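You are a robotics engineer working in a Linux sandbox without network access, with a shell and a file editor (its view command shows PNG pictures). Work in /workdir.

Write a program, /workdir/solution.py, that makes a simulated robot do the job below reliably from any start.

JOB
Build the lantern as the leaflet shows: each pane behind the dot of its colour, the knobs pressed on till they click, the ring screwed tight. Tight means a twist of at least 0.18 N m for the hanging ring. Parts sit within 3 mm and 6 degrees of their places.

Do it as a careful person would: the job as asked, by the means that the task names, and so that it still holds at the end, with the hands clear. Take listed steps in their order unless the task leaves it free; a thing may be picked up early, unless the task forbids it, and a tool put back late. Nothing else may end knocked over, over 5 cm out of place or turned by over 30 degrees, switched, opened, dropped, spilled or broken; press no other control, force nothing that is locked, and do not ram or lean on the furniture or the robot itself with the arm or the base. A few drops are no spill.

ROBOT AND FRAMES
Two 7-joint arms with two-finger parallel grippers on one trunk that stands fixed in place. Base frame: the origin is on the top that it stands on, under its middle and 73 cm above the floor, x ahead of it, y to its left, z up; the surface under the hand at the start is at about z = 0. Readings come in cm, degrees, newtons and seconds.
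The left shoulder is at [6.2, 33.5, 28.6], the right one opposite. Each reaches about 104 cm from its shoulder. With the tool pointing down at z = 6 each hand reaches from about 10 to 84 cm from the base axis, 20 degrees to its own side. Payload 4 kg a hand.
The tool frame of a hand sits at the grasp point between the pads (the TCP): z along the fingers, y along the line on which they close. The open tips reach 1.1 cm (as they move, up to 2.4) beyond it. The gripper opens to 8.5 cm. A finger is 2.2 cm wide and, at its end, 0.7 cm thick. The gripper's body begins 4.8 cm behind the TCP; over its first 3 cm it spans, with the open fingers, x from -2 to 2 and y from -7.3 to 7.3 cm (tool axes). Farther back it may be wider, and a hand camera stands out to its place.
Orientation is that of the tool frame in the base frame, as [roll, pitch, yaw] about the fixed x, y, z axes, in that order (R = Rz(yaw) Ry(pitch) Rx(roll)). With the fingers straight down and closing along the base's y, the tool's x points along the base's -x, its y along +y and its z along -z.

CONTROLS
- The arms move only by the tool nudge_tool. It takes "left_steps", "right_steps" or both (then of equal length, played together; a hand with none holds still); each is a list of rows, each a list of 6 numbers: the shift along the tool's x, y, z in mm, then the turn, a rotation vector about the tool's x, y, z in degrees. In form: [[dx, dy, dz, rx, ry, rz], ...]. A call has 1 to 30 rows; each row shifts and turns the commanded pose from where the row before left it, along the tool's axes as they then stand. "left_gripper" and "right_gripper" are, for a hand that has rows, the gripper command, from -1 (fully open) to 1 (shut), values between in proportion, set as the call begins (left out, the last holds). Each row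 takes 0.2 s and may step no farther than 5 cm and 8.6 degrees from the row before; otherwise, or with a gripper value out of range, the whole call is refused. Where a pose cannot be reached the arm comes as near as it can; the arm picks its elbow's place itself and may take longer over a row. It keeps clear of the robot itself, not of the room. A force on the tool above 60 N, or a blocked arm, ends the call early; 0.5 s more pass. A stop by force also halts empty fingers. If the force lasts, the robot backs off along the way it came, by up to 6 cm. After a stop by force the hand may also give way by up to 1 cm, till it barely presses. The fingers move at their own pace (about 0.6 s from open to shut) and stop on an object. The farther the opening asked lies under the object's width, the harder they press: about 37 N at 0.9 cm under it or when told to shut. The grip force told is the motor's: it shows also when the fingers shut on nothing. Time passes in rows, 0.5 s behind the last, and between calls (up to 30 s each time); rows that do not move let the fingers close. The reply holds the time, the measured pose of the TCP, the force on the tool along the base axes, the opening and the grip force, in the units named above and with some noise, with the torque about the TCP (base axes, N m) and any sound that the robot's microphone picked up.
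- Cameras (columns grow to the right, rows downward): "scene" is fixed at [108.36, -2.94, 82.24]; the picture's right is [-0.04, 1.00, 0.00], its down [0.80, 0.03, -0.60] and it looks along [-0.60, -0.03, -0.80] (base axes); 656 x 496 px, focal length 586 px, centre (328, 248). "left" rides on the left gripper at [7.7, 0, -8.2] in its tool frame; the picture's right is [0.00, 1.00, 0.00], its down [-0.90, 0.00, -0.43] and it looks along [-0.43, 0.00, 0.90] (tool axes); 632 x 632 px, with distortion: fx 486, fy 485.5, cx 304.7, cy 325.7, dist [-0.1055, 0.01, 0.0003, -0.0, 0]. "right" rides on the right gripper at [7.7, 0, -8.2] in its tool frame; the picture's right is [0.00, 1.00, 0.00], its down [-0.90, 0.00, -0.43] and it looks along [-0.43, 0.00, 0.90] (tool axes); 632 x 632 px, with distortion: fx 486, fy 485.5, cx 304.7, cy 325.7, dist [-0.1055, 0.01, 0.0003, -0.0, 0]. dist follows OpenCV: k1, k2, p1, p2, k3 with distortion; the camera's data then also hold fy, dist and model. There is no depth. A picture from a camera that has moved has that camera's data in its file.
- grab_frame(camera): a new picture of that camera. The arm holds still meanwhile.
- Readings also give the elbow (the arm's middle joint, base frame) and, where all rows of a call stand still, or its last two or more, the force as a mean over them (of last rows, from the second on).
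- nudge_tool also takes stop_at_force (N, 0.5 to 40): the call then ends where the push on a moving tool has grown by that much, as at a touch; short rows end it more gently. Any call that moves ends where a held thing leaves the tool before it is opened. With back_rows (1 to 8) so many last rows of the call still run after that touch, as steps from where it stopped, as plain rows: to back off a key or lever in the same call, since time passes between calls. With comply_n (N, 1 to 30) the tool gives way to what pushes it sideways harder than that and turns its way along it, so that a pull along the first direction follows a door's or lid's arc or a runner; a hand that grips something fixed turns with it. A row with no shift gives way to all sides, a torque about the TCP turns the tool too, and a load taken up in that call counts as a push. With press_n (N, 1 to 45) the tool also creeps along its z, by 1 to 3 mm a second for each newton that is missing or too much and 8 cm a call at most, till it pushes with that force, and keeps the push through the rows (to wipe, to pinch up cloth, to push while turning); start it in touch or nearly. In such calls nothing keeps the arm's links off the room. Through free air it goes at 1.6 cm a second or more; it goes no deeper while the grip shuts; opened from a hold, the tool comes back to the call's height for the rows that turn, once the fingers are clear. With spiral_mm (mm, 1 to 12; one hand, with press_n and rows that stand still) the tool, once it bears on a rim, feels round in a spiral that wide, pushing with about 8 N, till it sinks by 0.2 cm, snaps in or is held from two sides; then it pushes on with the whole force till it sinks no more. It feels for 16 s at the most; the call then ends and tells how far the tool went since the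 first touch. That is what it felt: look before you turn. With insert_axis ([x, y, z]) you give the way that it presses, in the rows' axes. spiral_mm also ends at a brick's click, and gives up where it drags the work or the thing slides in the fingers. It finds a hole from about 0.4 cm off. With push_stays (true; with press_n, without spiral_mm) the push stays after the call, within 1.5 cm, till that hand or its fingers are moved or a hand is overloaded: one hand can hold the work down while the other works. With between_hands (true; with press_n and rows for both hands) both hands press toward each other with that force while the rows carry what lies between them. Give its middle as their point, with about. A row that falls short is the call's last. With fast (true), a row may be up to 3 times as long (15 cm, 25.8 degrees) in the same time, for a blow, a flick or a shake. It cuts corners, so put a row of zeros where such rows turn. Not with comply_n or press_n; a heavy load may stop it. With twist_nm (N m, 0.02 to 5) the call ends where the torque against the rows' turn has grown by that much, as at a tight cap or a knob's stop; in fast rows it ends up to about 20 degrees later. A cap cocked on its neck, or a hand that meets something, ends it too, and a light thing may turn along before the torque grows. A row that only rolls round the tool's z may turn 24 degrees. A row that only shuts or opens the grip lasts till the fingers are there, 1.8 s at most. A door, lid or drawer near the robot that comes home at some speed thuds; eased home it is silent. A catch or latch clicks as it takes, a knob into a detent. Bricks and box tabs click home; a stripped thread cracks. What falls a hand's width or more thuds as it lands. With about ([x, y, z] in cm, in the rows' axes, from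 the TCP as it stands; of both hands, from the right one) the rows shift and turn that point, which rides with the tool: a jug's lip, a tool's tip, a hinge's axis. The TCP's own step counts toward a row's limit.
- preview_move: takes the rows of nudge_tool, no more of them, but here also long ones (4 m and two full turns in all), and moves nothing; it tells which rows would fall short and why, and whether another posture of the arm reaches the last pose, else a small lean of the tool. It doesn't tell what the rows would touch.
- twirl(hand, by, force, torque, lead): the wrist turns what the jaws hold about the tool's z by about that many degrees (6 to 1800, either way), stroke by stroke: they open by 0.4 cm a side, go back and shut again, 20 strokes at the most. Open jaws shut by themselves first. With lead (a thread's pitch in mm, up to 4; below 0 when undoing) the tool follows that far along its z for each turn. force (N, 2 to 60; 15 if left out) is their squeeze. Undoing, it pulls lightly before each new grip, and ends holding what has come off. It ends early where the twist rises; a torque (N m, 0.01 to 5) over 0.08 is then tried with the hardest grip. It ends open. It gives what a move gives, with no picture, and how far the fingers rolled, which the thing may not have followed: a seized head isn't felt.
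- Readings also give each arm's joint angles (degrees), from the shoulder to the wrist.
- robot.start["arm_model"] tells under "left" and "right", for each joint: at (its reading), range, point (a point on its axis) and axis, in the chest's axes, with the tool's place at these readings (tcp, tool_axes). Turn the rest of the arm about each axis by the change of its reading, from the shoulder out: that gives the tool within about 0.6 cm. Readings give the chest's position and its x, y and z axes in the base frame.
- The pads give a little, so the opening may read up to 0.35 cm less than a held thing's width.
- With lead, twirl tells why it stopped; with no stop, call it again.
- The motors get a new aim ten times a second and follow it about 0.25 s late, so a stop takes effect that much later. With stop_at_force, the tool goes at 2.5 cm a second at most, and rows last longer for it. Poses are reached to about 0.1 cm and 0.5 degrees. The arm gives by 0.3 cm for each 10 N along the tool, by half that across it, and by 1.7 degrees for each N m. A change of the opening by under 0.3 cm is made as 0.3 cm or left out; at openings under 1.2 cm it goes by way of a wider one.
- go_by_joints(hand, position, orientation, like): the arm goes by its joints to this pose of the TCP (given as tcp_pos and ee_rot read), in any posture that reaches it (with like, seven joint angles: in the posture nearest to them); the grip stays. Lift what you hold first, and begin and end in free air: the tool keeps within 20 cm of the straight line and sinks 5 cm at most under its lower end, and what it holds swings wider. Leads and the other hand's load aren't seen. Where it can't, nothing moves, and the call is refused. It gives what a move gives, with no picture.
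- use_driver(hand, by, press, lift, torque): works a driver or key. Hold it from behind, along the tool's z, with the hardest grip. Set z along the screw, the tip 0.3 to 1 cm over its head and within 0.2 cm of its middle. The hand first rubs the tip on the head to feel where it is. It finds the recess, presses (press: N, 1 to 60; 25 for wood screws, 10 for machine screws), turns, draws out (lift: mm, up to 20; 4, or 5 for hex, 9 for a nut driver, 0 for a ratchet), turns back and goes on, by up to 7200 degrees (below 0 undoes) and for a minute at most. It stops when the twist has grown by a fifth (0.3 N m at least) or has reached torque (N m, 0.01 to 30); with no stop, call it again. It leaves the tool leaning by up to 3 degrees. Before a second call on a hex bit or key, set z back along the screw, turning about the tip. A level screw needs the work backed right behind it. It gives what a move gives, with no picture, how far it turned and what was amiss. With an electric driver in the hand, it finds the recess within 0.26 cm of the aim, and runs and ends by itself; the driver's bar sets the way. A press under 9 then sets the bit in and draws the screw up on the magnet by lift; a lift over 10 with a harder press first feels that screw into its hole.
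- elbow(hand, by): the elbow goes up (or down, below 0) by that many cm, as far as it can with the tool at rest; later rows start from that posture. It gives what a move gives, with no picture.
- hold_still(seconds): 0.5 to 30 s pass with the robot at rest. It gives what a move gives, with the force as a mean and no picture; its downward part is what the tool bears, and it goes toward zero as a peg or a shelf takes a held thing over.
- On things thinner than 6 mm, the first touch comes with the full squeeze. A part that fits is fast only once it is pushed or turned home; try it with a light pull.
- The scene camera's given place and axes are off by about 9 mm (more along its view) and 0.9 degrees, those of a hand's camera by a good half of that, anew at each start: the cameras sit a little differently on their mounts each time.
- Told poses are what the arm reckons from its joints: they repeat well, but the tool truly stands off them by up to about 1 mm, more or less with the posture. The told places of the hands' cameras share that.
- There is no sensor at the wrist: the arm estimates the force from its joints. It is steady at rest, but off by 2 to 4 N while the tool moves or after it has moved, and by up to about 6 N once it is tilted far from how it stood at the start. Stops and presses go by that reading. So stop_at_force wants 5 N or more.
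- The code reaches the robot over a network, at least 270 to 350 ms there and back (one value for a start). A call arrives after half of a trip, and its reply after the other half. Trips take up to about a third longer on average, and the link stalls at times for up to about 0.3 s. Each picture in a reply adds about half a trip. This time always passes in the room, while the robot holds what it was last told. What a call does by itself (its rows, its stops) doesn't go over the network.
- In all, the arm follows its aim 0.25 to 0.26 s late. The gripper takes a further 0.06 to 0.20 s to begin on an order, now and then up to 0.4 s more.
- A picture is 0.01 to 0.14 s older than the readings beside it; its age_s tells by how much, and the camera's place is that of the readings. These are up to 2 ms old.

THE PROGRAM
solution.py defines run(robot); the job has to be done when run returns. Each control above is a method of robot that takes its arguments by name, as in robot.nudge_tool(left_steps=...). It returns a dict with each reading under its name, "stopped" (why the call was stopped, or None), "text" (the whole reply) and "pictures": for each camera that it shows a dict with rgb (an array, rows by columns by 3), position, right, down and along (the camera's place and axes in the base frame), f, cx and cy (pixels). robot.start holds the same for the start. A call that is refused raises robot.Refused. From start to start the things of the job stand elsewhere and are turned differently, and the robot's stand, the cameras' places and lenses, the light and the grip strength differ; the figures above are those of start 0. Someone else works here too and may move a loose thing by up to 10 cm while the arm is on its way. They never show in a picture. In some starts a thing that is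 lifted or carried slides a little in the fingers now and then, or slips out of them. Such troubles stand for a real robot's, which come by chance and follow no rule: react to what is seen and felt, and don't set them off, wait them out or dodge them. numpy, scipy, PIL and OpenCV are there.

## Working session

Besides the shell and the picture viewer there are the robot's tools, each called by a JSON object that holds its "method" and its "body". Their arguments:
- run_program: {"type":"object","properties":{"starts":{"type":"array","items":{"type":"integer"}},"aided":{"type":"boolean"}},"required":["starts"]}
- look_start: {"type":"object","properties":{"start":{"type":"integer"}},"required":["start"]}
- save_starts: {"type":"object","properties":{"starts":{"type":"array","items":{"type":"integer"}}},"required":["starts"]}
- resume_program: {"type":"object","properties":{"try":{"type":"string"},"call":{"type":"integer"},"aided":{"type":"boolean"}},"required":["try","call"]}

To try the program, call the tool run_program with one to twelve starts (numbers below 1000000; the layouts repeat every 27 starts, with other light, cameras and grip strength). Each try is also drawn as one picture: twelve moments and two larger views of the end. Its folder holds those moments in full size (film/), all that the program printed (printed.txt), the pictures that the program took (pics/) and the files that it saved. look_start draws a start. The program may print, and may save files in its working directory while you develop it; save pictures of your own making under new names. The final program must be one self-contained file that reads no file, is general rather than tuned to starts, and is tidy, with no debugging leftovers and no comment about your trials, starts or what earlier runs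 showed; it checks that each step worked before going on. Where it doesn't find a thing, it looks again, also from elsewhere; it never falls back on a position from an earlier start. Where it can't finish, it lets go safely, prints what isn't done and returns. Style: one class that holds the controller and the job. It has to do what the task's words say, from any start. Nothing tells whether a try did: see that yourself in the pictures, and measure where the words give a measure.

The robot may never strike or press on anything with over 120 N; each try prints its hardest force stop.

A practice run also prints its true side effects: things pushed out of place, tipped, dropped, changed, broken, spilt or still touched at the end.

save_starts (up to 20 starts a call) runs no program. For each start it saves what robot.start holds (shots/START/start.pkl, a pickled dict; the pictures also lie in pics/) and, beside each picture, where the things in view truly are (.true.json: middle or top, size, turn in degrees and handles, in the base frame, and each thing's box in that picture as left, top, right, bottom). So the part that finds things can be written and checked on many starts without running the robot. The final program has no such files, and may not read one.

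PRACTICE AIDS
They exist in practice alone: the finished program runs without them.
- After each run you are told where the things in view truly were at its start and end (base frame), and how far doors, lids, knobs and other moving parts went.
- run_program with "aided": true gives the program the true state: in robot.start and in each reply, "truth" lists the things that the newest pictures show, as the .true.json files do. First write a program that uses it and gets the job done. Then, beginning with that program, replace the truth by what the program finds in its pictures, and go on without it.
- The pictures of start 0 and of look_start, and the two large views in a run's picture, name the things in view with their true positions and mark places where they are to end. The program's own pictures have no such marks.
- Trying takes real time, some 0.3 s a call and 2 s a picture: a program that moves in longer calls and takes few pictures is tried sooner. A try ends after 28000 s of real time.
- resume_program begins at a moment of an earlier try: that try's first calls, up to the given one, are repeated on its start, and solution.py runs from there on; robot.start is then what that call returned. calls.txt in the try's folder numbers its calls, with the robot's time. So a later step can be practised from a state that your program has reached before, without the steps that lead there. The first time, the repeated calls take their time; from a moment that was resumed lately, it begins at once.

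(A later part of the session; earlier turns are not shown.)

View /workdir/runs/014_start12/film.png

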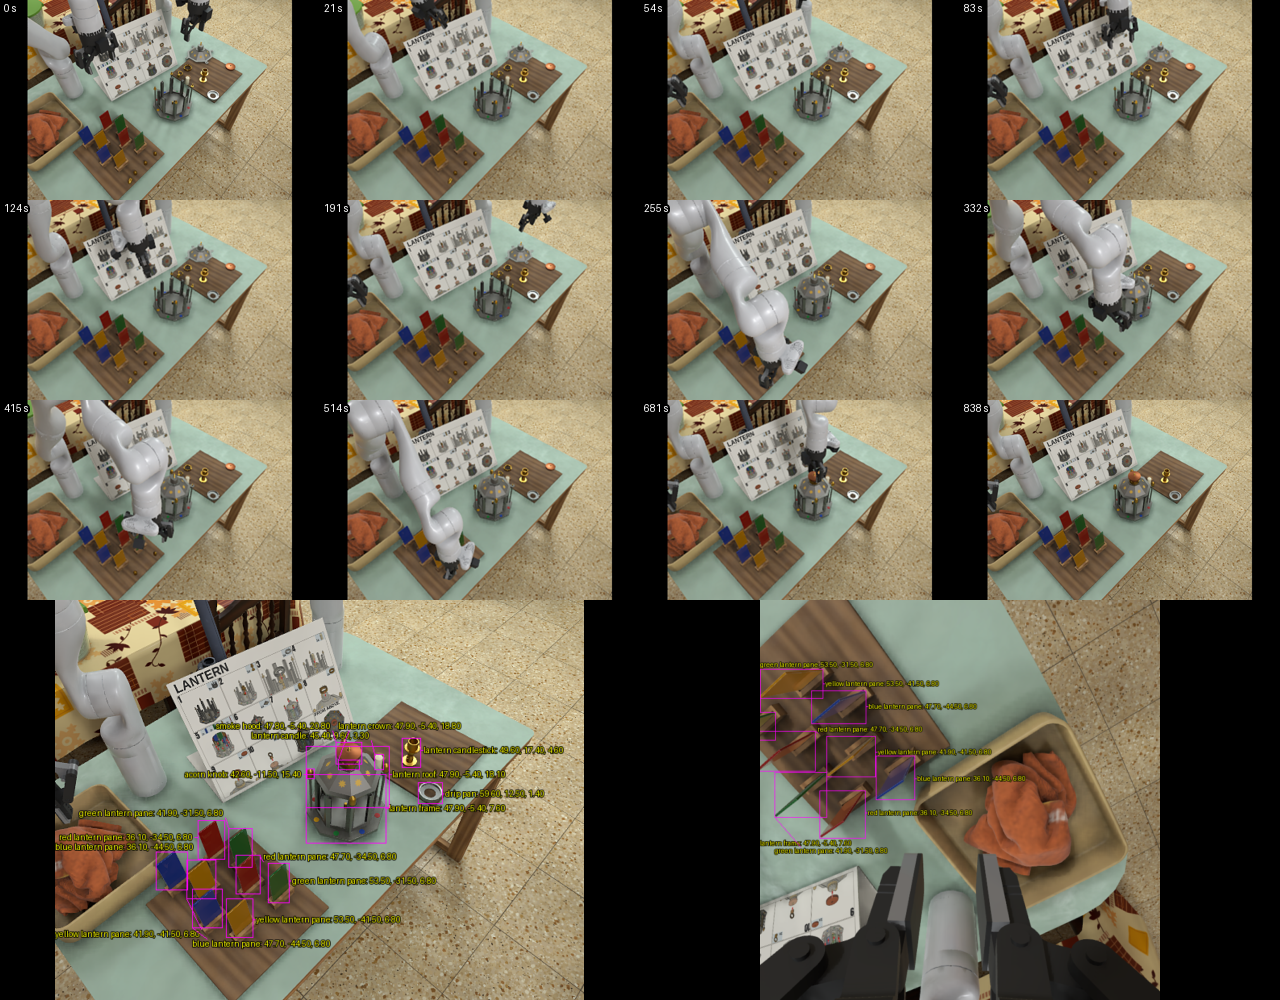

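```bash
cd /workdir && for s in 12 4 1; do echo "== $s"; f=runs/014_start$s/log.txt; grep -E "slide_on (knob|crown|smoke|ring)|press_n.*insert|TEXT|= sits|= plan" $f | grep -v "twist_nm" | sed -E "s/'insert_axis': \[[^]]*\]//" | cut -c1-170 | head -44; done
```

```text
== 12
[59]  = plan roof cost 0.62 left h 5.2 hold [ 1.35 -0.    6.37] axis [-0.26  0.   -0.97] [1.3s cpu, sim 145.5, real 350]
[82]  = sits roof roof True (47.99 -5.58 13.76 tilt 0.0 yaw 3.4 ax 19) q 0.64 [0.1s cpu, sim 229.2, real 428]
[82]  = plan knob cost 3.56 right h 0.95 hold [-0.92  0.    2.42] axis [ 0.97  0.   -0.26] [9.8s cpu, sim 229.2, real 438]
[105]  = slide_on knob short [ 0.04 -0.06  0.23] [0.0s cpu, sim 306.7, real 519]
[106]  nudge_tool {'press_n': 12, } t 308.5 [54.14, -12.91, 15.86] [178.7, -75.7, 95.1] F [-3.4, -0.1, 12.4] T [0.62, 0.14, -0.15] w 1.49 
[107]  nudge_tool {'press_n': 20, } t 310.4 [54.15, -12.92, 15.83] [178.0, -76.2, 96.0] F [-4.7, -2.3, 20.9] T [0.8, 0.22, -0.13] w 1.49 
[108]  nudge_tool {'press_n': 30, } t 312.2 [54.18, -12.93, 15.81] [177.2, -76.8, 96.9] F [-5.5, -5.2, 31.3] T [0.98, 0.3, -0.09] w 1.49 
[109]  nudge_tool {'press_n': 44, } t 314.0 [54.2, -12.98, 15.78] [176.4, -77.7, 97.8] F [-6.2, -8.3, 42.5] T [1.28, 0.34, -0.23] w 1.49 
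[112]  = sits knob knob True (54.00 -10.74 14.18 tilt 0.4 yaw 3.6 ax 44) q 0.00 [0.2s cpu, sim 317.2, real 549]
[112]  = plan knob cost 1.02 right h 0.95 hold [0.   0.   2.83] axis [ 0.  0. -1.] [3.2s cpu, sim 317.2, real 552]
[135]  = slide_on knob short [0.05 0.04 0.21] [0.0s cpu, sim 386.7, real 629]
[136]  nudge_tool {'press_n': 12, } t 388.5 [41.9, -0.14, 17.01] [-179.9, -0.2, -86.3] F [-2.8, -1.0, 10.8] T [-0.26, -0.04, 0.08] w 1.49 
[137]  nudge_tool {'press_n': 20, } t 390.3 [41.86, -0.07, 16.65] [-179.8, -0.1, -86.3] F [-3.8, -1.5, 19.6] T [-0.28, 0.0, 0.08] w 1.49 
[138]  nudge_tool {'press_n': 30, } t 392.2 [41.86, -0.03, 16.64] [-179.7, 0.0, -86.2] F [-7.2, -3.1, 30.4] T [-0.39, 0.11, 0.06] w 1.49 
[139]  nudge_tool {'press_n': 44, } t 394.0 [41.89, 0.06, 16.65] [-179.6, 0.1, -86.3] F [-9.9, -5.4, 43.6] T [-0.37, 0.2, 0.01] w 1.49 
[142]  = sits knob knob True (41.87 -0.13 14.14 tilt 0.4 yaw 3.5 ax 82) q 0.84 [0.1s cpu, sim 397.9, real 657]
[142]  = plan knob cost 1.09 right h 0.95 hold [-0.    0.    2.83] axis [ 0.  0. -1.] [2.9s cpu, sim 397.9, real 660]
[164]  = slide_on knob short [ 0.02  0.04 -0.05] [0.0s cpu, sim 463.2, real 728]
[165]  nudge_tool {'press_n': 12, } t 465.0 [42.63, -11.61, 17.4] [-180.0, 0.9, -63.7] F [-1.8, 1.0, 11.3] T [-0.24, 0.0, 0.0] w 1.49 
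[166]  nudge_tool {'press_n': 20, } t 466.8 [42.64, -11.59, 16.84] [-179.9, 0.9, -63.7] F [-2.4, 0.2, 16.5] T [-0.23, 0.1, 0.06] w 1.49 
[167]  nudge_tool {'press_n': 30, } t 468.6 [42.65, -11.61, 16.65] [-179.9, 0.9, -63.8] F [-5.5, -3.1, 29.7] T [-0.16, 0.27, 0.03] w 1.49 
[168]  nudge_tool {'press_n': 44, } t 470.5 [42.65, -11.61, 16.64] [-179.8, 0.9, -63.7] F [-9.0, -5.1, 43.9] T [-0.26, 0.39, 0.06] w 1.49 
[171]  = sits knob knob True (42.54 -11.51 14.03 tilt 0.1 yaw 4.3 ax 130) q 0.89 [0.1s cpu, sim 474.4, real 753]
[171]  = plan knob cost 1.14 right h 0.95 hold [-0.    0.    2.83] axis [-0.  0. -1.] [2.3s cpu, sim 474.4, real 756]
[193]  = slide_on knob short [-0.01 -0.05  0.13] [0.0s cpu, sim 536.0, real 826]
[194]  nudge_tool {'press_n': 12, } t 537.8 [53.29, 0.63, 17.05] [-179.9, -0.2, -19.1] F [-4.1, -0.1, 12.0] T [-0.67, -0.02, 0.07] w 1.49 
[195]  nudge_tool {'press_n': 20, } t 539.6 [53.4, 0.68, 16.68] [-179.8, -0.5, -19.1] F [-2.9, -1.4, 18.0] T [-0.66, 0.16, 0.09] w 1.49 
[196]  nudge_tool {'press_n': 30, } t 541.5 [53.49, 0.79, 16.67] [-179.5, -0.6, -19.1] F [-4.9, -3.1, 30.2] T [-0.58, 0.2, 0.09] w 1.49 
[197]  nudge_tool {'press_n': 44, } t 543.3 [53.66, 0.92, 16.66] [-179.3, -0.8, -19.1] F [-5.1, -4.8, 43.9] T [-0.52, 0.47, 0.1] w 1.49 
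[200]  = sits knob knob True (53.27 0.62 14.16 tilt 0.0 yaw 3.1 ax 56) q 0.91 [0.1s cpu, sim 547.2, real 858]
[200]  = plan crown cost 1.31 left h 0.65 hold [ 0.   -0.    2.41] axis [ 0.  0. -1.] [2.7s cpu, sim 547.2, real 861]
[223]  = slide_on crown short [ 0.04 -0.    0.24] [0.0s cpu, sim 614.4, real 934]
[226]  = sits crown crown True (47.71 -5.38 17.69 tilt 0.1 yaw 3.3 ax 166) q 0.79 [0.1s cpu, sim 617.5, real 939]
[226]  = plan smoke hood cost 0.22 left h 0.4 hold [-0.    0.    2.17] axis [ 0.  0. -1.] [0.3s cpu, sim 617.5, real 939]
[248]  = slide_on smoke hood short [-0.02  0.03  0.17] [0.0s cpu, sim 679.4, real 1002]
[251]  = sits smoke hood smoke hood True (47.79 -5.53 20.07 tilt 0.1 yaw 3.5 ax -138) q 0.84 [0.1s cpu, sim 682.5, real 1006]
[251]  = plan ring None [0.0s cpu, sim 682.5, real 1006]
[251]  = plan ring None [0.0s cpu, sim 682.5, real 1006]
[251]  = plan ring cost 4.37 left h 3.05 hold [-2.4   0.12  3.32] axis [ 0.92 -0.04 -0.4 ] [0.7s cpu, sim 682.5, real 1007]
[266]  = plan ring None [0.0s cpu, sim 719.2, real 1037]
[266]  = plan ring None [0.0s cpu, sim 719.2, real 1037]
[266]  = plan ring cost 4.79 left h 3.05 hold [-2.33  0.06  3.46] axis [ 0.9  -0.02 -0.44] [0.8s cpu, sim 719.2, real 1038]
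[280]  = plan ring None [0.0s cpu, sim 755.5, real 1069]
[280]  = plan ring None [0.0s cpu, sim 755.5, real 1069]
== 4
[59]  = plan roof cost 0.08 left h 5.2 hold [0.   0.   6.54] axis [-0.  0. -1.] [0.3s cpu, sim 143.1, real 315]
[72]   TEXT heard: thud
[78]  = plan roof cost 0.07 left h 5.2 hold [-0.    0.    6.54] axis [-0.  0. -1.] [0.2s cpu, sim 221.9, real 386]
[100]  = sits roof roof True (52.47 -10.02 13.73 tilt 0.0 yaw 28.3 ax 141) q 0.74 [0.1s cpu, sim 280.3, real 445]
[100]  = plan knob cost 0.99 right h 0.95 hold [0.   0.   2.83] axis [-0.  0. -1.] [2.9s cpu, sim 280.3, real 447]
[123]  = slide_on knob short [ 0.06 -0.02  0.07] [0.0s cpu, sim 345.0, real 512]
[124]  nudge_tool {'press_n': 12, } t 346.8 [54.89, -2.22, 17.12] [180.0, -0.7, 5.9] F [-2.4, -1.1, 11.6] T [0.03, 0.03, -0.07] w 1.47 
[125]  nudge_tool {'press_n': 20, } t 348.6 [55.02, -2.13, 17.1] [-179.9, -0.9, 5.9] F [-4.2, -2.7, 19.8] T [0.03, -0.03, -0.1] w 1.47 
[126]  nudge_tool {'press_n': 30, } t 350.4 [55.13, -2.06, 16.69] [-179.9, -1.2, 5.9] F [-4.6, -3.7, 28.7] T [-0.1, 0.12, -0.12] w 1.47 
[126]  TEXT heard: snap
[127]  nudge_tool {'press_n': 44, } t 352.2 [55.28, -1.99, 16.65] [-180.0, -1.5, 5.8] F [-5.4, -5.1, 43.3] T [-0.32, 0.28, -0.12] w 1.47 
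[130]  = sits knob knob True (54.73 -2.22 14.01 tilt 0.0 yaw 26.9 ax -169) q 0.91 [0.1s cpu, sim 356.5, real 542]
[130]  = plan knob cost 1.04 right h 0.95 hold [ 0.   -0.    2.83] axis [ 0. -0. -1.] [3.4s cpu, sim 356.5, real 545]
[152]  = slide_on knob short [ 0.07 -0.04  0.15] [0.0s cpu, sim 420.3, real 624]
[153]  nudge_tool {'press_n': 12, } t 422.1 [44.75, -7.6, 17.18] [-179.6, 0.2, -85.0] F [-1.0, -2.8, 11.9] T [0.21, 0.24, 0.02] w 1.47 
[154]  nudge_tool {'press_n': 20, } t 423.9 [44.75, -7.59, 17.12] [-179.5, 0.2, -85.0] F [-3.0, -5.2, 20.3] T [0.18, 0.27, 0.02] w 1.47 
[155]  nudge_tool {'press_n': 30, } t 425.7 [44.74, -7.52, 16.63] [-179.5, 0.3, -85.0] F [-4.0, -4.0, 28.6] T [0.21, 0.39, 0.0] w 1.47 
[156]  nudge_tool {'press_n': 44, } t 427.5 [44.75, -7.53, 16.62] [-179.4, 0.4, -85.0] F [-8.1, -6.9, 44.1] T [0.13, 0.55, 0.0] w 1.47 
[159]  = sits knob knob True (44.74 -7.49 14.23 tilt 0.1 yaw 27.7 ax 72) q 0.88 [0.1s cpu, sim 431.3, real 651]
[159]  = plan knob cost 1.11 right h 0.95 hold [-0.    0.    2.83] axis [-0.  0. -1.] [2.7s cpu, sim 431.3, real 654]
[181]  = slide_on knob short [-0.03 -0.03  0.1 ] [0.0s cpu, sim 496.8, real 725]
[182]  nudge_tool {'press_n': 12, } t 498.6 [60.27, -12.32, 17.18] [-179.4, -0.1, -85.0] F [-3.4, -1.1, 12.4] T [-0.16, 0.4, 0.07] w 1.47 
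[183]  nudge_tool {'press_n': 20, } t 500.4 [60.31, -12.28, 17.06] [-179.2, -0.1, -85.0] F [-3.2, -1.6, 18.1] T [-0.22, 0.43, 0.11] w 1.47 
[183]  TEXT heard: snap
[184]  nudge_tool {'press_n': 30, } t 502.2 [60.4, -12.23, 16.65] [-179.0, 0.1, -85.0] F [-3.2, -2.0, 26.1] T [-0.08, 0.55, -0.01] w 1.47 
[185]  nudge_tool {'press_n': 44, } t 504.0 [60.55, -12.15, 16.63] [-179.0, 0.2, -84.9] F [-5.7, -3.1, 44.2] T [-0.14, 0.83, 0.08] w 1.47 
[188]  = sits knob knob True (60.43 -12.21 14.09 tilt 0.2 yaw 28.1 ax 84) q 0.74 [0.1s cpu, sim 507.8, real 756]
[188]  = plan knob cost 0.85 right h 0.95 hold [ 0.   -0.    2.83] axis [-0.  0. -1.] [1.4s cpu, sim 507.8, real 758]
[210]  = slide_on knob short [ 0.04 -0.01  0.03] [0.0s cpu, sim 571.4, real 832]
[211]  nudge_tool {'press_n': 12, } t 573.2 [49.75, -18.07, 17.07] [179.9, 0.1, 138.0] F [-3.4, -1.9, 12.4] T [0.0, 0.02, 0.0] w 1.47 
[212]  nudge_tool {'press_n': 20, } t 575.0 [49.75, -18.07, 17.06] [179.8, 0.1, 138.0] F [-5.7, -2.6, 19.9] T [-0.04, 0.09, 0.0] w 1.47 
[213]  nudge_tool {'press_n': 30, } t 576.8 [49.76, -18.11, 16.74] [179.8, 0.2, 138.0] F [-7.3, -3.1, 26.7] T [-0.08, 0.29, -0.09] w 1.47 
[213]  TEXT heard: snap
[214]  nudge_tool {'press_n': 44, } t 578.6 [49.76, -18.12, 16.61] [179.6, 0.3, 138.0] F [-10.8, -5.3, 43.8] T [-0.14, 0.47, -0.09] w 1.47 
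[217]  = sits knob knob True (49.66 -18.11 14.22 tilt 0.2 yaw 25.4 ax 1) q 0.82 [0.1s cpu, sim 582.5, real 858]
[217]  = plan crown cost 0.83 left h 0.65 hold [0.   0.   2.41] axis [-0. -0. -1.] [1.5s cpu, sim 582.5, real 860]
[242]  = plan crown cost 0.83 left h 0.65 hold [0.   0.   2.41] axis [ 0.  0. -1.] [1.5s cpu, sim 654.1, real 918]
[264]  = slide_on crown short [0.06 0.01 0.23] [0.0s cpu, sim 721.0, real 985]
[267]  = sits crown crown True (52.51 -10.31 17.73 tilt 0.3 yaw 25.4 ax 48) q 0.81 [0.1s cpu, sim 724.0, real 989]
[267]  = plan smoke hood cost 0.27 left h 0.4 hold [ 0.   -0.    2.17] axis [-0.  0. -1.] [0.3s cpu, sim 724.0, real 989]
[289]  = slide_on smoke hood short [-0.    0.03  0.29] [0.0s cpu, sim 784.7, real 1053]
[292]  = sits smoke hood smoke hood True (52.23 -10.32 20.09 tilt 0.1 yaw 25.4 ax 173) q 0.86 [0.1s cpu, sim 787.7, real 1057]
[292]  = plan ring cost 0.39 left h 3.3 hold [0.   0.   4.72] axis [-0. -0. -1.] [0.1s cpu, sim 787.7, real 1057]
[314]  = slide_on ring short [-0.01 -0.07  0.36] [0.0s cpu, sim 839.9, real 1117]
== 1
[61]  = plan roof cost 1.49 left h 5.2 hold [ 2.6  -0.    5.85] axis [-0.5  -0.   -0.87] [2.1s cpu, sim 152.6, real 376]
[84]  = sits roof roof True (48.37 1.03 13.87 tilt 0.1 yaw 1.8 ax -48) q 0.69 [0.1s cpu, sim 235.3, real 463]
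[84]  = plan knob None [0.2s cpu, sim 235.3, real 463]
[84]  = plan knob None [0.2s cpu, sim 235.3, real 463]
[84]  = plan knob None [0.2s cpu, sim 235.3, real 463]
[84]  = plan knob None [0.2s cpu, sim 235.3, real 464]
[84]  = plan knob None [0.3s cpu, sim 235.3, real 464]
[84]  = plan knob cost 4.15 left h 1.07 hold [0.4  1.07 2.16] axis [-0. -1. -0.] [0.4s cpu, sim 235.3, real 464]
[106]  = plan knob None [0.2s cpu, sim 303.1, real 519]
[106]  = plan knob None [0.2s cpu, sim 303.1, real 520]
[106]  = plan knob None [0.2s cpu, sim 303.1, real 520]
[106]  = plan knob None [0.2s cpu, sim 303.1, real 520]
[106]  = plan knob None [0.3s cpu, sim 303.1, real 520]
[106]  = plan knob cost 4.74 left h 1.07 hold [0.75 1.07 2.16] axis [ 0. -1.  0.] [0.4s cpu, sim 303.1, real 521]
[129]  = plan knob None [0.2s cpu, sim 377.9, real 581]
[129]  = plan knob None [0.2s cpu, sim 377.9, real 581]
[129]  = plan knob None [0.2s cpu, sim 377.9, real 581]
[129]  = plan knob None [0.2s cpu, sim 377.9, real 582]
[129]  = plan knob None [0.3s cpu, sim 377.9, real 582]
[129]  = plan knob cost 4.74 left h 1.07 hold [0.75 1.07 2.16] axis [ 0. -1.  0.] [0.5s cpu, sim 377.9, real 582]
[152]  = plan knob None [0.2s cpu, sim 452.4, real 642]
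[152]  = plan knob None [0.2s cpu, sim 452.4, real 642]
[152]  = plan knob None [0.2s cpu, sim 452.4, real 643]
[152]  = plan knob None [0.2s cpu, sim 452.4, real 643]
[152]  = plan knob None [0.3s cpu, sim 452.4, real 643]
[152]  = plan knob cost 4.73 left h 1.07 hold [0.75 1.07 2.16] axis [ 0. -1.  0.] [0.5s cpu, sim 452.4, real 644]
[161]  = plan knob cost 1.01 right h 0.95 hold [0.   0.   2.83] axis [ 0.  0. -1.] [3.9s cpu, sim 479.3, real 668]
[189]  = slide_on knob short [ 0.03 -0.03  0.15] [0.0s cpu, sim 559.0, real 749]
[190]  nudge_tool {'press_n': 12, } t 560.9 [43.05, -5.11, 17.15] [-179.7, -0.4, -20.7] F [-3.0, -3.0, 11.4] T [0.07, 0.05, -0.04] w 1.48 
[191]  nudge_tool {'press_n': 20, } t 562.7 [43.07, -5.13, 16.77] [-179.6, -0.6, -20.7] F [-4.3, -3.5, 18.6] T [0.02, -0.17, 0.12] w 1.48 
[192]  nudge_tool {'press_n': 30, } t 564.6 [43.1, -5.12, 16.65] [-179.7, -0.6, -20.7] F [-6.8, -4.1, 29.3] T [-0.31, -0.04, 0.08] w 1.48 
[193]  nudge_tool {'press_n': 44, } t 566.5 [43.1, -5.12, 16.64] [-179.6, -0.6, -20.7] F [-10.5, -6.8, 44.0] T [-0.41, 0.07, 0.06] w 1.48 
[196]  = sits knob knob True (42.94 -5.10 14.21 tilt 0.3 yaw 1.6 ax 158) q 0.86 [0.1s cpu, sim 570.6, real 775]
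[196]  = plan knob cost 1.30 right h 0.95 hold [0.   0.   2.83] axis [-0.  0. -1.] [4.2s cpu, sim 570.6, real 779]
[220]  = slide_on knob short [-0.01 -0.01  0.06] [0.0s cpu, sim 647.4, real 860]
[221]  nudge_tool {'press_n': 12, } t 649.4 [54.56, -4.76, 17.16] [-179.8, -0.5, -21.1] F [-4.7, -2.0, 12.9] T [-0.11, 0.12, -0.03] w 1.48 
[222]  nudge_tool {'press_n': 20, } t 651.2 [54.64, -4.78, 16.95] [-179.6, -0.7, -21.1] F [-5.3, -2.0, 16.6] T [-0.18, 0.12, -0.03] w 1.48 
[223]  nudge_tool {'press_n': 30, } t 653.1 [54.94, -4.78, 16.7] [-179.2, -1.0, -21.1] F [-4.9, -3.4, 30.1] T [-0.23, 0.22, 0.06] w 1.48 
[224]  nudge_tool {'press_n': 44, } t 655.0 [55.16, -4.78, 16.68] [-178.9, -1.3, -21.1] F [-5.3, -6.9, 44.1] T [-0.08, 0.23, 0.11] w 1.48 
[227]  = sits knob knob True (54.77 -4.73 14.26 tilt 0.1 yaw 3.3 ax -159) q 0.80 [0.1s cpu, sim 659.6, real 893]
[227]  = plan knob cost 2.90 right h 0.95 hold [-1.   -0.    2.79] axis [ 0.26 -0.   -0.97] [4.9s cpu, sim 659.6, real 898]
[251]  = slide_on knob short [ 0.03 -0.03  0.13] [0.0s cpu, sim 730.0, real 982]
[252]  nudge_tool {'press_n': 12, } t 731.9 [42.82, 5.84, 17.27] [-179.4, -15.0, -41.8] F [-2.7, -2.5, 12.5] T [0.03, 0.27, 0.18] w 1.48 
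[253]  nudge_tool {'press_n': 20, } t 733.8 [42.83, 5.85, 17.0] [-179.4, -15.0, -41.8] F [-4.0, -4.3, 17.8] T [0.03, 0.17, -0.04] w 1.48 
```

```bash
cd /workdir && f=runs/014_start12/log.txt; awk -F'[][]' '$2>=134 && $2<=142' $f | sed -E "s/'insert_axis': \[[^]]*\]//" | cut -c1-200; for s in 0 1 3 4 6 7 9 12; do echo "== $s"; grep -E "TEXT|slide_on knob" runs/014_start$s/log.txt | grep -v "torque grew" | cut -c1-100 | tr '\n' ';' | sed -E 's/\[[0-9.]+s cpu[^;]*//g; s/ +/ /g'; echo; done; sed -n 136,141p runs/014_start12/calls.txt | cut -c1-300
```

```text
[134]   nudge_tool {'stop_at_force': 10} t 384.0 [41.76, -0.26, 18.27] [179.9, -0.3, -86.3] F [-0.5, 0.7, 0.3] T [-0.21, -0.04, 0.0] w 1.49 
[134]  = aim   [0.4s cpu, sim 384.0, real 625]
[135]   nudge_tool {'stop_at_force': 7.0} t 386.7 [41.85, -0.18, 17.17] [179.9, -0.3, -86.2] F [0.3, 1.3, -0.7] T [-0.24, 0.05, 0.07] w 1.49 stopped in row 9 (right hand): FORCE
[135]  = slide_on knob short [0.05 0.04 0.21] [0.0s cpu, sim 386.7, real 629]
[136]  nudge_tool {'press_n': 12, } t 388.5 [41.9, -0.14, 17.01] [-179.9, -0.2, -86.3] F [-2.8, -1.0, 10.8] T [-0.26, -0.04, 0.08] w 1.49 
[137]  nudge_tool {'press_n': 20, } t 390.3 [41.86, -0.07, 16.65] [-179.8, -0.1, -86.3] F [-3.8, -1.5, 19.6] T [-0.28, 0.0, 0.08] w 1.49 
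[138]  nudge_tool {'press_n': 30, } t 392.2 [41.86, -0.03, 16.64] [-179.7, 0.0, -86.2] F [-7.2, -3.1, 30.4] T [-0.39, 0.11, 0.06] w 1.49 
[139]  nudge_tool {'press_n': 44, } t 394.0 [41.89, 0.06, 16.65] [-179.6, 0.1, -86.3] F [-9.9, -5.4, 43.6] T [-0.37, 0.2, 0.01] w 1.49 
[140]  nudge_tool {'right_gripper': 0.4847058823529412} t 396.5 [41.87, -0.07, 16.69] [-179.5, 0.1, -86.3] F [0.7, 0.7, -1.3] T [-0.1, 0.08, 0.0] w 2.15 
[141]  nudge_tool {} t 397.9 [41.84, -0.22, 17.15] [-179.9, -0.2, -86.3] F [0.5, 1.0, -3.1] T [-0.21, 0.05, 0.06] w 2.15 
[142]   fit#309 roof v[142] q 0.75 d [ 0.03 -0.03  0.07] [-0.4  0.  -0.2] -> (47.90 -5.64 13.87 tilt 0.4 yaw 3.5 ax 82)
[142]   fit#310 knob v[142] q 0.84 d [0.07 0.11 0.01] [-1.9 -0.6 -0.3] -> (41.87 -0.13 14.15 tilt 2.3 yaw -116.8 ax 104)
[142]  = sits knob knob True (41.87 -0.13 14.14 tilt 0.4 yaw 3.5 ax 82) q 0.84 [0.1s cpu, sim 397.9, real 657]
[142] = install knob  [4.1s cpu, sim 397.9, real 657]
[142] CHECKPOINT knob
[142]  = plan knob cost 1.09 right h 0.95 hold [-0.    0.    2.83] axis [ 0.  0. -1.] [2.9s cpu, sim 397.9, real 660]
== 0
[104] TEXT heard: thud, thud, thud;[105] TEXT heard: thud;[299] = slide_on knob short [ 0.01 0.01 -0.2 ] ;[488] TEXT the right upper arm leant on something, up to 6 N;[489] TEXT the right upper arm leant on something, up to 46 N | hardest press of base, trunk or ar;[491] TEXT the right upper arm leant on something, up to 57 N | hardest press of base, trunk or ar;[492] TEXT the right upper arm leant on something, up to 64 N | hardest press of base, trunk or ar;[493] TEXT the right upper arm leant on something, up to 26 N | hardest press of base, trunk or arm;[494] TEXT the right upper arm leant on something, up to 24 N | hardest press of base, trunk or arm;[495] TEXT the right upper arm leant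 on something, up to 5 N | hardest press of base, trunk or arm;[496] TEXT the right upper arm leant on something, up to 8 N | hardest press of base, trunk or arm;[497] TEXT hardest press of base, trunk or arm so far: 64 N | stops so far: 1;[498] TEXT hardest press of base, trunk or arm so far: 64 N | stops so far: 1;[499] TEXT hardest press of base, trunk or arm so far: 64 N | stops so far: 1;[501] TEXT hardest press of base, trunk or arm so far: 64 N | stops so far: 1;[502] TEXT hardest press of base, trunk or arm so far: 64 N | stops so far: 1;[503] TEXT hardest press of base, trunk or arm so far: 64 N | stops so far: 1;[504] TEXT hardest press of base, trunk or arm so far: 64 N | stops so far: 1;[505] TEXT the right upper arm leant on something, up to 42 N | hardest press of base, trunk or ar;[507] TEXT the right upper arm leant on something, up to 60 N | hardest press of base, trunk or ar;[508] TEXT the right upper arm leant on something, up to 62 N | hardest press of base, trunk or ar;[509] TEXT the right upper arm leant on something, up to 28 N | hardest press of base, trunk or arm;[510] TEXT the right upper arm leant on something, up to 21 N | hardest press of base, trunk or arm;[511] TEXT hardest press of base, trunk or arm so far: 64 N | stops so far: 2;[512] TEXT hardest press of base, trunk or arm so far: 64 N | stops so far: 2;[513] TEXT hardest press of base, trunk or arm so far: 64 N | stops so far: 2;[514] TEXT hardest press of base, trunk or arm so far: 64 N | stops so far: 2;[515] TEXT hardest press of base, trunk or arm so far: 64 N | stops so far: 2;[517] TEXT hardest press of base, trunk or arm so far: 64 N | stops so far: 2;[518] TEXT hardest press of base, trunk or arm so far: 64 N | stops so far: 2;[519] TEXT hardest press of base, trunk or arm so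 far: 64 N | stops so far: 2;[520] TEXT hardest press of base, trunk or arm so far: 64 N | stops so far: 2;[521] TEXT the right upper arm leant on something, up to 34 N | hardest press of base, trunk or ar;[523] TEXT the right upper arm leant on something, up to 53 N | hardest press of base, trunk or ar;[524] TEXT the right upper arm leant on something, up to 60 N | hardest press of base, trunk or ar;[525] TEXT the right upper arm leant on something, up to 23 N | hardest press of base, trunk or arm;[526] TEXT the right upper arm leant on something, up to 18 N | hardest press of base, trunk or arm;[527] TEXT hardest press of base, trunk or arm so far: 64 N | stops so far: 3;[528] TEXT hardest press of base, trunk or arm so far: 64 N | stops so far: 3;[529] TEXT hardest press of base, trunk or arm so far: 64 N | stops so far: 3;[530] TEXT hardest press of base, trunk or arm so far: 64 N | stops so far: 3;[531] TEXT hardest press of base, trunk or arm so far: 64 N | stops so far: 3;[533] TEXT hardest press of base, trunk or arm so far: 64 N | stops so far: 3;[534] TEXT hardest press of base, trunk or arm so far: 64 N | stops so far: 3;[535] TEXT hardest press of base, trunk or arm so far: 64 N | stops so far: 3;[536] TEXT hardest press of base, trunk or arm so far: 64 N | stops so far: 3;[537] TEXT the right upper arm leant on something, up to 36 N | hardest press of base, trunk or ar;[539] TEXT the right upper arm leant on something, up to 52 N | hardest press of base, trunk or ar;[540] TEXT the right upper arm leant on something, up to 63 N | hardest press of base, trunk or ar;[541] TEXT the right upper arm leant on something, up to 25 N | hardest press of base, trunk or arm;[542] TEXT the right upper arm leant on something, up to 19 N | hardest press of base, trunk or arm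;[543] TEXT hardest press of base, trunk or arm so far: 64 N | stops so far: 4;[544] TEXT hardest press of base, trunk or arm so far: 64 N | stops so far: 4;[545] TEXT hardest press of base, trunk or arm so far: 64 N | stops so far: 4;[546] TEXT hardest press of base, trunk or arm so far: 64 N | stops so far: 4;[547] TEXT hardest press of base, trunk or arm so far: 64 N | stops so far: 4;[548] TEXT hardest press of base, trunk or arm so far: 64 N | stops so far: 4;[550] TEXT hardest press of base, trunk or arm so far: 64 N | stops so far: 4;[551] TEXT hardest press of base, trunk or arm so far: 64 N | stops so far: 4;[552] TEXT hardest press of base, trunk or arm so far: 64 N | stops so far: 4;[553] TEXT hardest press of base, trunk or arm so far: 64 N | stops so far: 4;[555] TEXT hardest press of base, trunk or arm so far: 64 N | stops so far: 4;[556] TEXT hardest press of base, trunk or arm so far: 64 N | stops so far: 4;[557] TEXT hardest press of base, trunk or arm so far: 64 N | stops so far: 4;[558] TEXT hardest press of base, trunk or arm so far: 64 N | stops so far: 4;[559] TEXT hardest press of base, trunk or arm so far: 64 N | stops so far: 4;[560] TEXT hardest press of base, trunk or arm so far: 64 N | stops so far: 4;[562] TEXT hardest press of base, trunk or arm so far: 64 N | stops so far: 4;[563] TEXT hardest press of base, trunk or arm so far: 64 N | stops so far: 4;[565] TEXT hardest press of base, trunk or arm so far: 64 N | stops so far: 4;[566] TEXT hardest press of base, trunk or arm so far: 64 N | stops so far: 4;[567] TEXT hardest press of base, trunk or arm so far: 64 N | stops so far: 4;[568] TEXT hardest press of base, trunk or arm so far: 64 N | stops so far: 4;[570] TEXT hardest press of base, trunk or arm so far: 64 N | stops so far: 4;[571]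 TEXT hardest press of base, trunk or arm so far: 64 N | stops so far: 4;[572] TEXT hardest press of base, trunk or arm so far: 64 N | stops so far: 4;[573] TEXT hardest press of base, trunk or arm so far: 64 N | stops so far: 4;[575] TEXT hardest press of base, trunk or arm so far: 64 N | stops so far: 4;[576] TEXT hardest press of base, trunk or arm so far: 64 N | stops so far: 4;[577] TEXT hardest press of base, trunk or arm so far: 64 N | stops so far: 4;[578] TEXT hardest press of base, trunk or arm so far: 64 N | stops so far: 4;[580] TEXT hardest press of base, trunk or arm so far: 64 N | stops so far: 4;[581] TEXT hardest press of base, trunk or arm so far: 64 N | stops so far: 4;[582] TEXT hardest press of base, trunk or arm so far: 64 N | stops so far: 4;[583] TEXT hardest press of base, trunk or arm so far: 64 N | stops so far: 4;[584] TEXT hardest press of base, trunk or arm so far: 64 N | stops so far: 4;[585] TEXT hardest press of base, trunk or arm so far: 64 N | stops so far: 4;[587] TEXT hardest press of base, trunk or arm so far: 64 N | stops so far: 4;[588] TEXT hardest press of base, trunk or arm so far: 64 N | stops so far: 4;[590] TEXT hardest press of base, trunk or arm so far: 64 N | stops so far: 4;[591] TEXT hardest press of base, trunk or arm so far: 64 N | stops so far: 4;[592] TEXT hardest press of base, trunk or arm so far: 64 N | stops so far: 4;[593] TEXT hardest press of base, trunk or arm so far: 64 N | stops so far: 4;[595] TEXT hardest press of base, trunk or arm so far: 64 N | stops so far: 4;[596] TEXT hardest press of base, trunk or arm so far: 64 N | stops so far: 4;[597] TEXT hardest press of base, trunk or arm so far: 64 N | stops so far: 4;[598] TEXT hardest press of base, trunk or arm so far: 64 N | stops so far: 4;[599] TEXT hardest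 press of base, trunk or arm so far: 64 N | stops so far: 4;[601] TEXT hardest press of base, trunk or arm so far: 64 N | stops so far: 4;[602] TEXT hardest press of base, trunk or arm so far: 64 N | stops so far: 4;[603] TEXT hardest press of base, trunk or arm so far: 64 N | stops so far: 4;[604] TEXT hardest press of base, trunk or arm so far: 64 N | stops so far: 4;[606] TEXT hardest press of base, trunk or arm so far: 64 N | stops so far: 4;[607] TEXT hardest press of base, trunk or arm so far: 64 N | stops so far: 4;[608] TEXT hardest press of base, trunk or arm so far: 64 N | stops so far: 4;[609] TEXT hardest press of base, trunk or arm so far: 64 N | stops so far: 4;[610] TEXT hardest press of base, trunk or arm so far: 64 N | stops so far: 4;[611] TEXT hardest press of base, trunk or arm so far: 64 N | stops so far: 4;[613] TEXT hardest press of base, trunk or arm so far: 64 N | stops so far: 4;[614] TEXT hardest press of base, trunk or arm so far: 64 N | stops so far: 4;[616] TEXT hardest press of base, trunk or arm so far: 64 N | stops so far: 4;[617] TEXT hardest press of base, trunk or arm so far: 64 N | stops so far: 4;[618] TEXT hardest press of base, trunk or arm so far: 64 N | stops so far: 4;[619] TEXT hardest press of base, trunk or arm so far: 64 N | stops so far: 4;[620] TEXT hardest press of base, trunk or arm so far: 64 N | stops so far: 4;[621] TEXT hardest press of base, trunk or arm so far: 64 N | stops so far: 4;[622] TEXT hardest press of base, trunk or arm so far: 64 N | stops so far: 4;[623] TEXT hardest press of base, trunk or arm so far: 64 N | stops so far: 4;[624] TEXT hardest press of base, trunk or arm so far: 64 N | stops so far: 4;[625] TEXT hardest press of base, trunk or arm so far: 64 N | stops so far: 4;[626] TEXT hardest press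 of base, trunk or arm so far: 64 N | stops so far: 4;[627] TEXT hardest press of base, trunk or arm so far: 64 N | stops so far: 4;[628] TEXT hardest press of base, trunk or arm so far: 64 N | stops so far: 4;[630] TEXT hardest press of base, trunk or arm so far: 64 N | stops so far: 4;[631] TEXT hardest press of base, trunk or arm so far: 64 N | stops so far: 4;[632] TEXT hardest press of base, trunk or arm so far: 64 N | stops so far: 4;[633] TEXT hardest press of base, trunk or arm so far: 64 N | stops so far: 4;[634] TEXT hardest press of base, trunk or arm so far: 64 N | stops so far: 4;[635] TEXT hardest press of base, trunk or arm so far: 64 N | stops so far: 4;[636] TEXT hardest press of base, trunk or arm so far: 64 N | stops so far: 4;[638] TEXT hardest press of base, trunk or arm so far: 64 N | stops so far: 4;[639] TEXT hardest press of base, trunk or arm so far: 64 N | stops so far: 4;[640] TEXT hardest press of base, trunk or arm so far: 64 N | stops so far: 4;[641] TEXT hardest press of base, trunk or arm so far: 64 N | stops so far: 4;[642] TEXT hardest press of base, trunk or arm so far: 64 N | stops so far: 4;[643] TEXT hardest press of base, trunk or arm so far: 64 N | stops so far: 4;[644] TEXT hardest press of base, trunk or arm so far: 64 N | stops so far: 4;[646] TEXT hardest press of base, trunk or arm so far: 64 N | stops so far: 4;[647] TEXT hardest press of base, trunk or arm so far: 64 N | stops so far: 4;[648] TEXT hardest press of base, trunk or arm so far: 64 N | stops so far: 4;[649] TEXT hardest press of base, trunk or arm so far: 64 N | stops so far: 4;[650] TEXT hardest press of base, trunk or arm so far: 64 N | stops so far: 4;[651] TEXT hardest press of base, trunk or arm so far: 64 N | stops so far: 4;[653] TEXT hardest press of base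, trunk or arm so far: 64 N | stops so far: 4;[654] TEXT hardest press of base, trunk or arm so far: 64 N | stops so far: 4;[655] TEXT hardest press of base, trunk or arm so far: 64 N | stops so far: 4;[657] TEXT hardest press of base, trunk or arm so far: 64 N | stops so far: 4;[658] TEXT hardest press of base, trunk or arm so far: 64 N | stops so far: 4;[659] TEXT hardest press of base, trunk or arm so far: 64 N | stops so far: 4;[660] TEXT hardest press of base, trunk or arm so far: 64 N | stops so far: 4;[661] TEXT hardest press of base, trunk or arm so far: 64 N | stops so far: 4;[663] TEXT hardest press of base, trunk or arm so far: 64 N | stops so far: 4;[664] TEXT hardest press of base, trunk or arm so far: 64 N | stops so far: 4;[665] TEXT hardest press of base, trunk or arm so far: 64 N | stops so far: 4;[666] TEXT hardest press of base, trunk or arm so far: 64 N | stops so far: 4;[667] TEXT hardest press of base, trunk or arm so far: 64 N | stops so far: 4;[668] TEXT hardest press of base, trunk or arm so far: 64 N | stops so far: 4;[669] TEXT hardest press of base, trunk or arm so far: 64 N | stops so far: 4;[671] TEXT hardest press of base, trunk or arm so far: 64 N | stops so far: 4;[672] TEXT hardest press of base, trunk or arm so far: 64 N | stops so far: 4;[673] TEXT hardest press of base, trunk or arm so far: 64 N | stops so far: 4;[674] TEXT hardest press of base, trunk or arm so far: 64 N | stops so far: 4;[675] TEXT hardest press of base, trunk or arm so far: 64 N | stops so far: 4;[676] TEXT hardest press of base, trunk or arm so far: 64 N | stops so far: 4;[678] TEXT hardest press of base, trunk or arm so far: 64 N | stops so far: 4;[679] TEXT hardest press of base, trunk or arm so far: 64 N | stops so far: 4;[680] TEXT hardest press of base, trunk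 or arm so far: 64 N | stops so far: 4;[681] TEXT hardest press of base, trunk or arm so far: 64 N | stops so far: 4;[682] TEXT hardest press of base, trunk or arm so far: 64 N | stops so far: 4;[683] TEXT hardest press of base, trunk or arm so far: 64 N | stops so far: 4;[685] TEXT hardest press of base, trunk or arm so far: 64 N | stops so far: 4;[686] TEXT hardest press of base, trunk or arm so far: 64 N | stops so far: 4;[687] TEXT hardest press of base, trunk or arm so far: 64 N | stops so far: 4;[688] TEXT hardest press of base, trunk or arm so far: 64 N | stops so far: 4;[689] TEXT hardest press of base, trunk or arm so far: 64 N | stops so far: 4;[690] TEXT hardest press of base, trunk or arm so far: 64 N | stops so far: 4;[692] TEXT hardest press of base, trunk or arm so far: 64 N | stops so far: 4;[693] TEXT hardest press of base, trunk or arm so far: 64 N | stops so far: 4;[694] TEXT hardest press of base, trunk or arm so far: 64 N | stops so far: 4;[695] TEXT hardest press of base, trunk or arm so far: 64 N | stops so far: 4;[696] TEXT hardest press of base, trunk or arm so far: 64 N | stops so far: 4;[697] TEXT hardest press of base, trunk or arm so far: 64 N | stops so far: 4;[699] TEXT hardest press of base, trunk or arm so far: 64 N | stops so far: 4;[700] TEXT hardest press of base, trunk or arm so far: 64 N | stops so far: 4;[701] TEXT hardest press of base, trunk or arm so far: 64 N | stops so far: 4;[702] TEXT hardest press of base, trunk or arm so far: 64 N | stops so far: 4;[703] TEXT hardest press of base, trunk or arm so far: 64 N | stops so far: 4;[704] TEXT hardest press of base, trunk or arm so far: 64 N | stops so far: 4;[705] TEXT hardest press of base, trunk or arm so far: 64 N | stops so far: 4;[707] TEXT hardest press of base, trunk or arm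 so far: 64 N | stops so far: 4;[708] TEXT hardest press of base, trunk or arm so far: 64 N | stops so far: 4;[709] TEXT hardest press of base, trunk or arm so far: 64 N | stops so far: 4;[711] TEXT hardest press of base, trunk or arm so far: 64 N | stops so far: 4;[712] TEXT hardest press of base, trunk or arm so far: 64 N | stops so far: 4;[713] TEXT hardest press of base, trunk or arm so far: 64 N | stops so far: 4;[715] TEXT hardest press of base, trunk or arm so far: 64 N | stops so far: 4;[716] TEXT hardest press of base, trunk or arm so far: 64 N | stops so far: 4;[717] TEXT hardest press of base, trunk or arm so far: 64 N | stops so far: 4;[719] TEXT hardest press of base, trunk or arm so far: 64 N | stops so far: 4;[720] TEXT hardest press of base, trunk or arm so far: 64 N | stops so far: 4;
== 1
[189] = slide_on knob short [ 0.03 -0.03 0.15] ;[220] = slide_on knob short [-0.01 -0.01 0.06] ;[251] = slide_on knob short [ 0.03 -0.03 0.13] ;[253] TEXT heard: snap;
== 3
[464] TEXT the right tool went since the first touch: [0.05, 0.12, -0.14];[465] = slide_on knob short [ 0.17 0.11 -0.06] ;[494] = slide_on knob short [ 0. -0.01 0.17] ;[668] TEXT heard: thud, thud;
== 4
[72] TEXT heard: thud;[123] = slide_on knob short [ 0.06 -0.02 0.07] ;[126] TEXT heard: snap;[152] = slide_on knob short [ 0.07 -0.04 0.15] ;[181] = slide_on knob short [-0.03 -0.03 0.1 ] ;[183] TEXT heard: snap;[210] = slide_on knob short [ 0.04 -0.01 0.03] ;[213] TEXT heard: snap;
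== 6
[241] = slide_on knob short [0. 0.02 0.02] ;[274] = slide_on knob short [-0.09 -0.09 0.67] ;[279] TEXT heard: snap;
== 7
[120] = slide_on knob short [ 0.01 -0.02 0.08] ;[153] = slide_on knob short [-0. 0.03 0.07] ;[176] TEXT heard: thud, thud, thud, thud;[177] TEXT heard: thud, thud;
== 9
[244] = slide_on knob short [-0.04 0.04 0.14] ;[246] TEXT heard: snap;[277] = slide_on knob short [ 0.03 -0. 0.11] ;[279] TEXT heard: snap;[308] = slide_on knob short [-0.02 -0.04 0.15] ;[463] TEXT stops so far: 1, the hardest at 62 N;[464] TEXT stops so far: 1, the hardest at 62 N;[466] TEXT stops so far: 1, the hardest at 62 N;[467] TEXT stops so far: 1, the hardest at 62 N;[469] TEXT stops so far: 1, the hardest at 62 N;[470] TEXT stops so far: 1, the hardest at 62 N;[471] TEXT stops so far: 1, the hardest at 62 N;[473] TEXT stops so far: 1, the hardest at 62 N;[474] TEXT stops so far: 1, the hardest at 62 N;[475] TEXT stops so far: 1, the hardest at 62 N;[477] TEXT stops so far: 1, the hardest at 62 N;[478] TEXT stops so far: 1, the hardest at 62 N;
== 12
[105] = slide_on knob short [ 0.04 -0.06 0.23] ;[135] = slide_on knob short [0.05 0.04 0.21] ;[164] = slide_on knob short [ 0.02 0.04 -0.05] ;[193] = slide_on knob short [-0.01 -0.05 0.13] ;
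136 388.5 s nudge_tool
137 390.3 s nudge_tool
138 392.2 s nudge_tool
139 394.0 s nudge_tool
140 396.5 s nudge_tool
141 397.9 s nudge_tool
```

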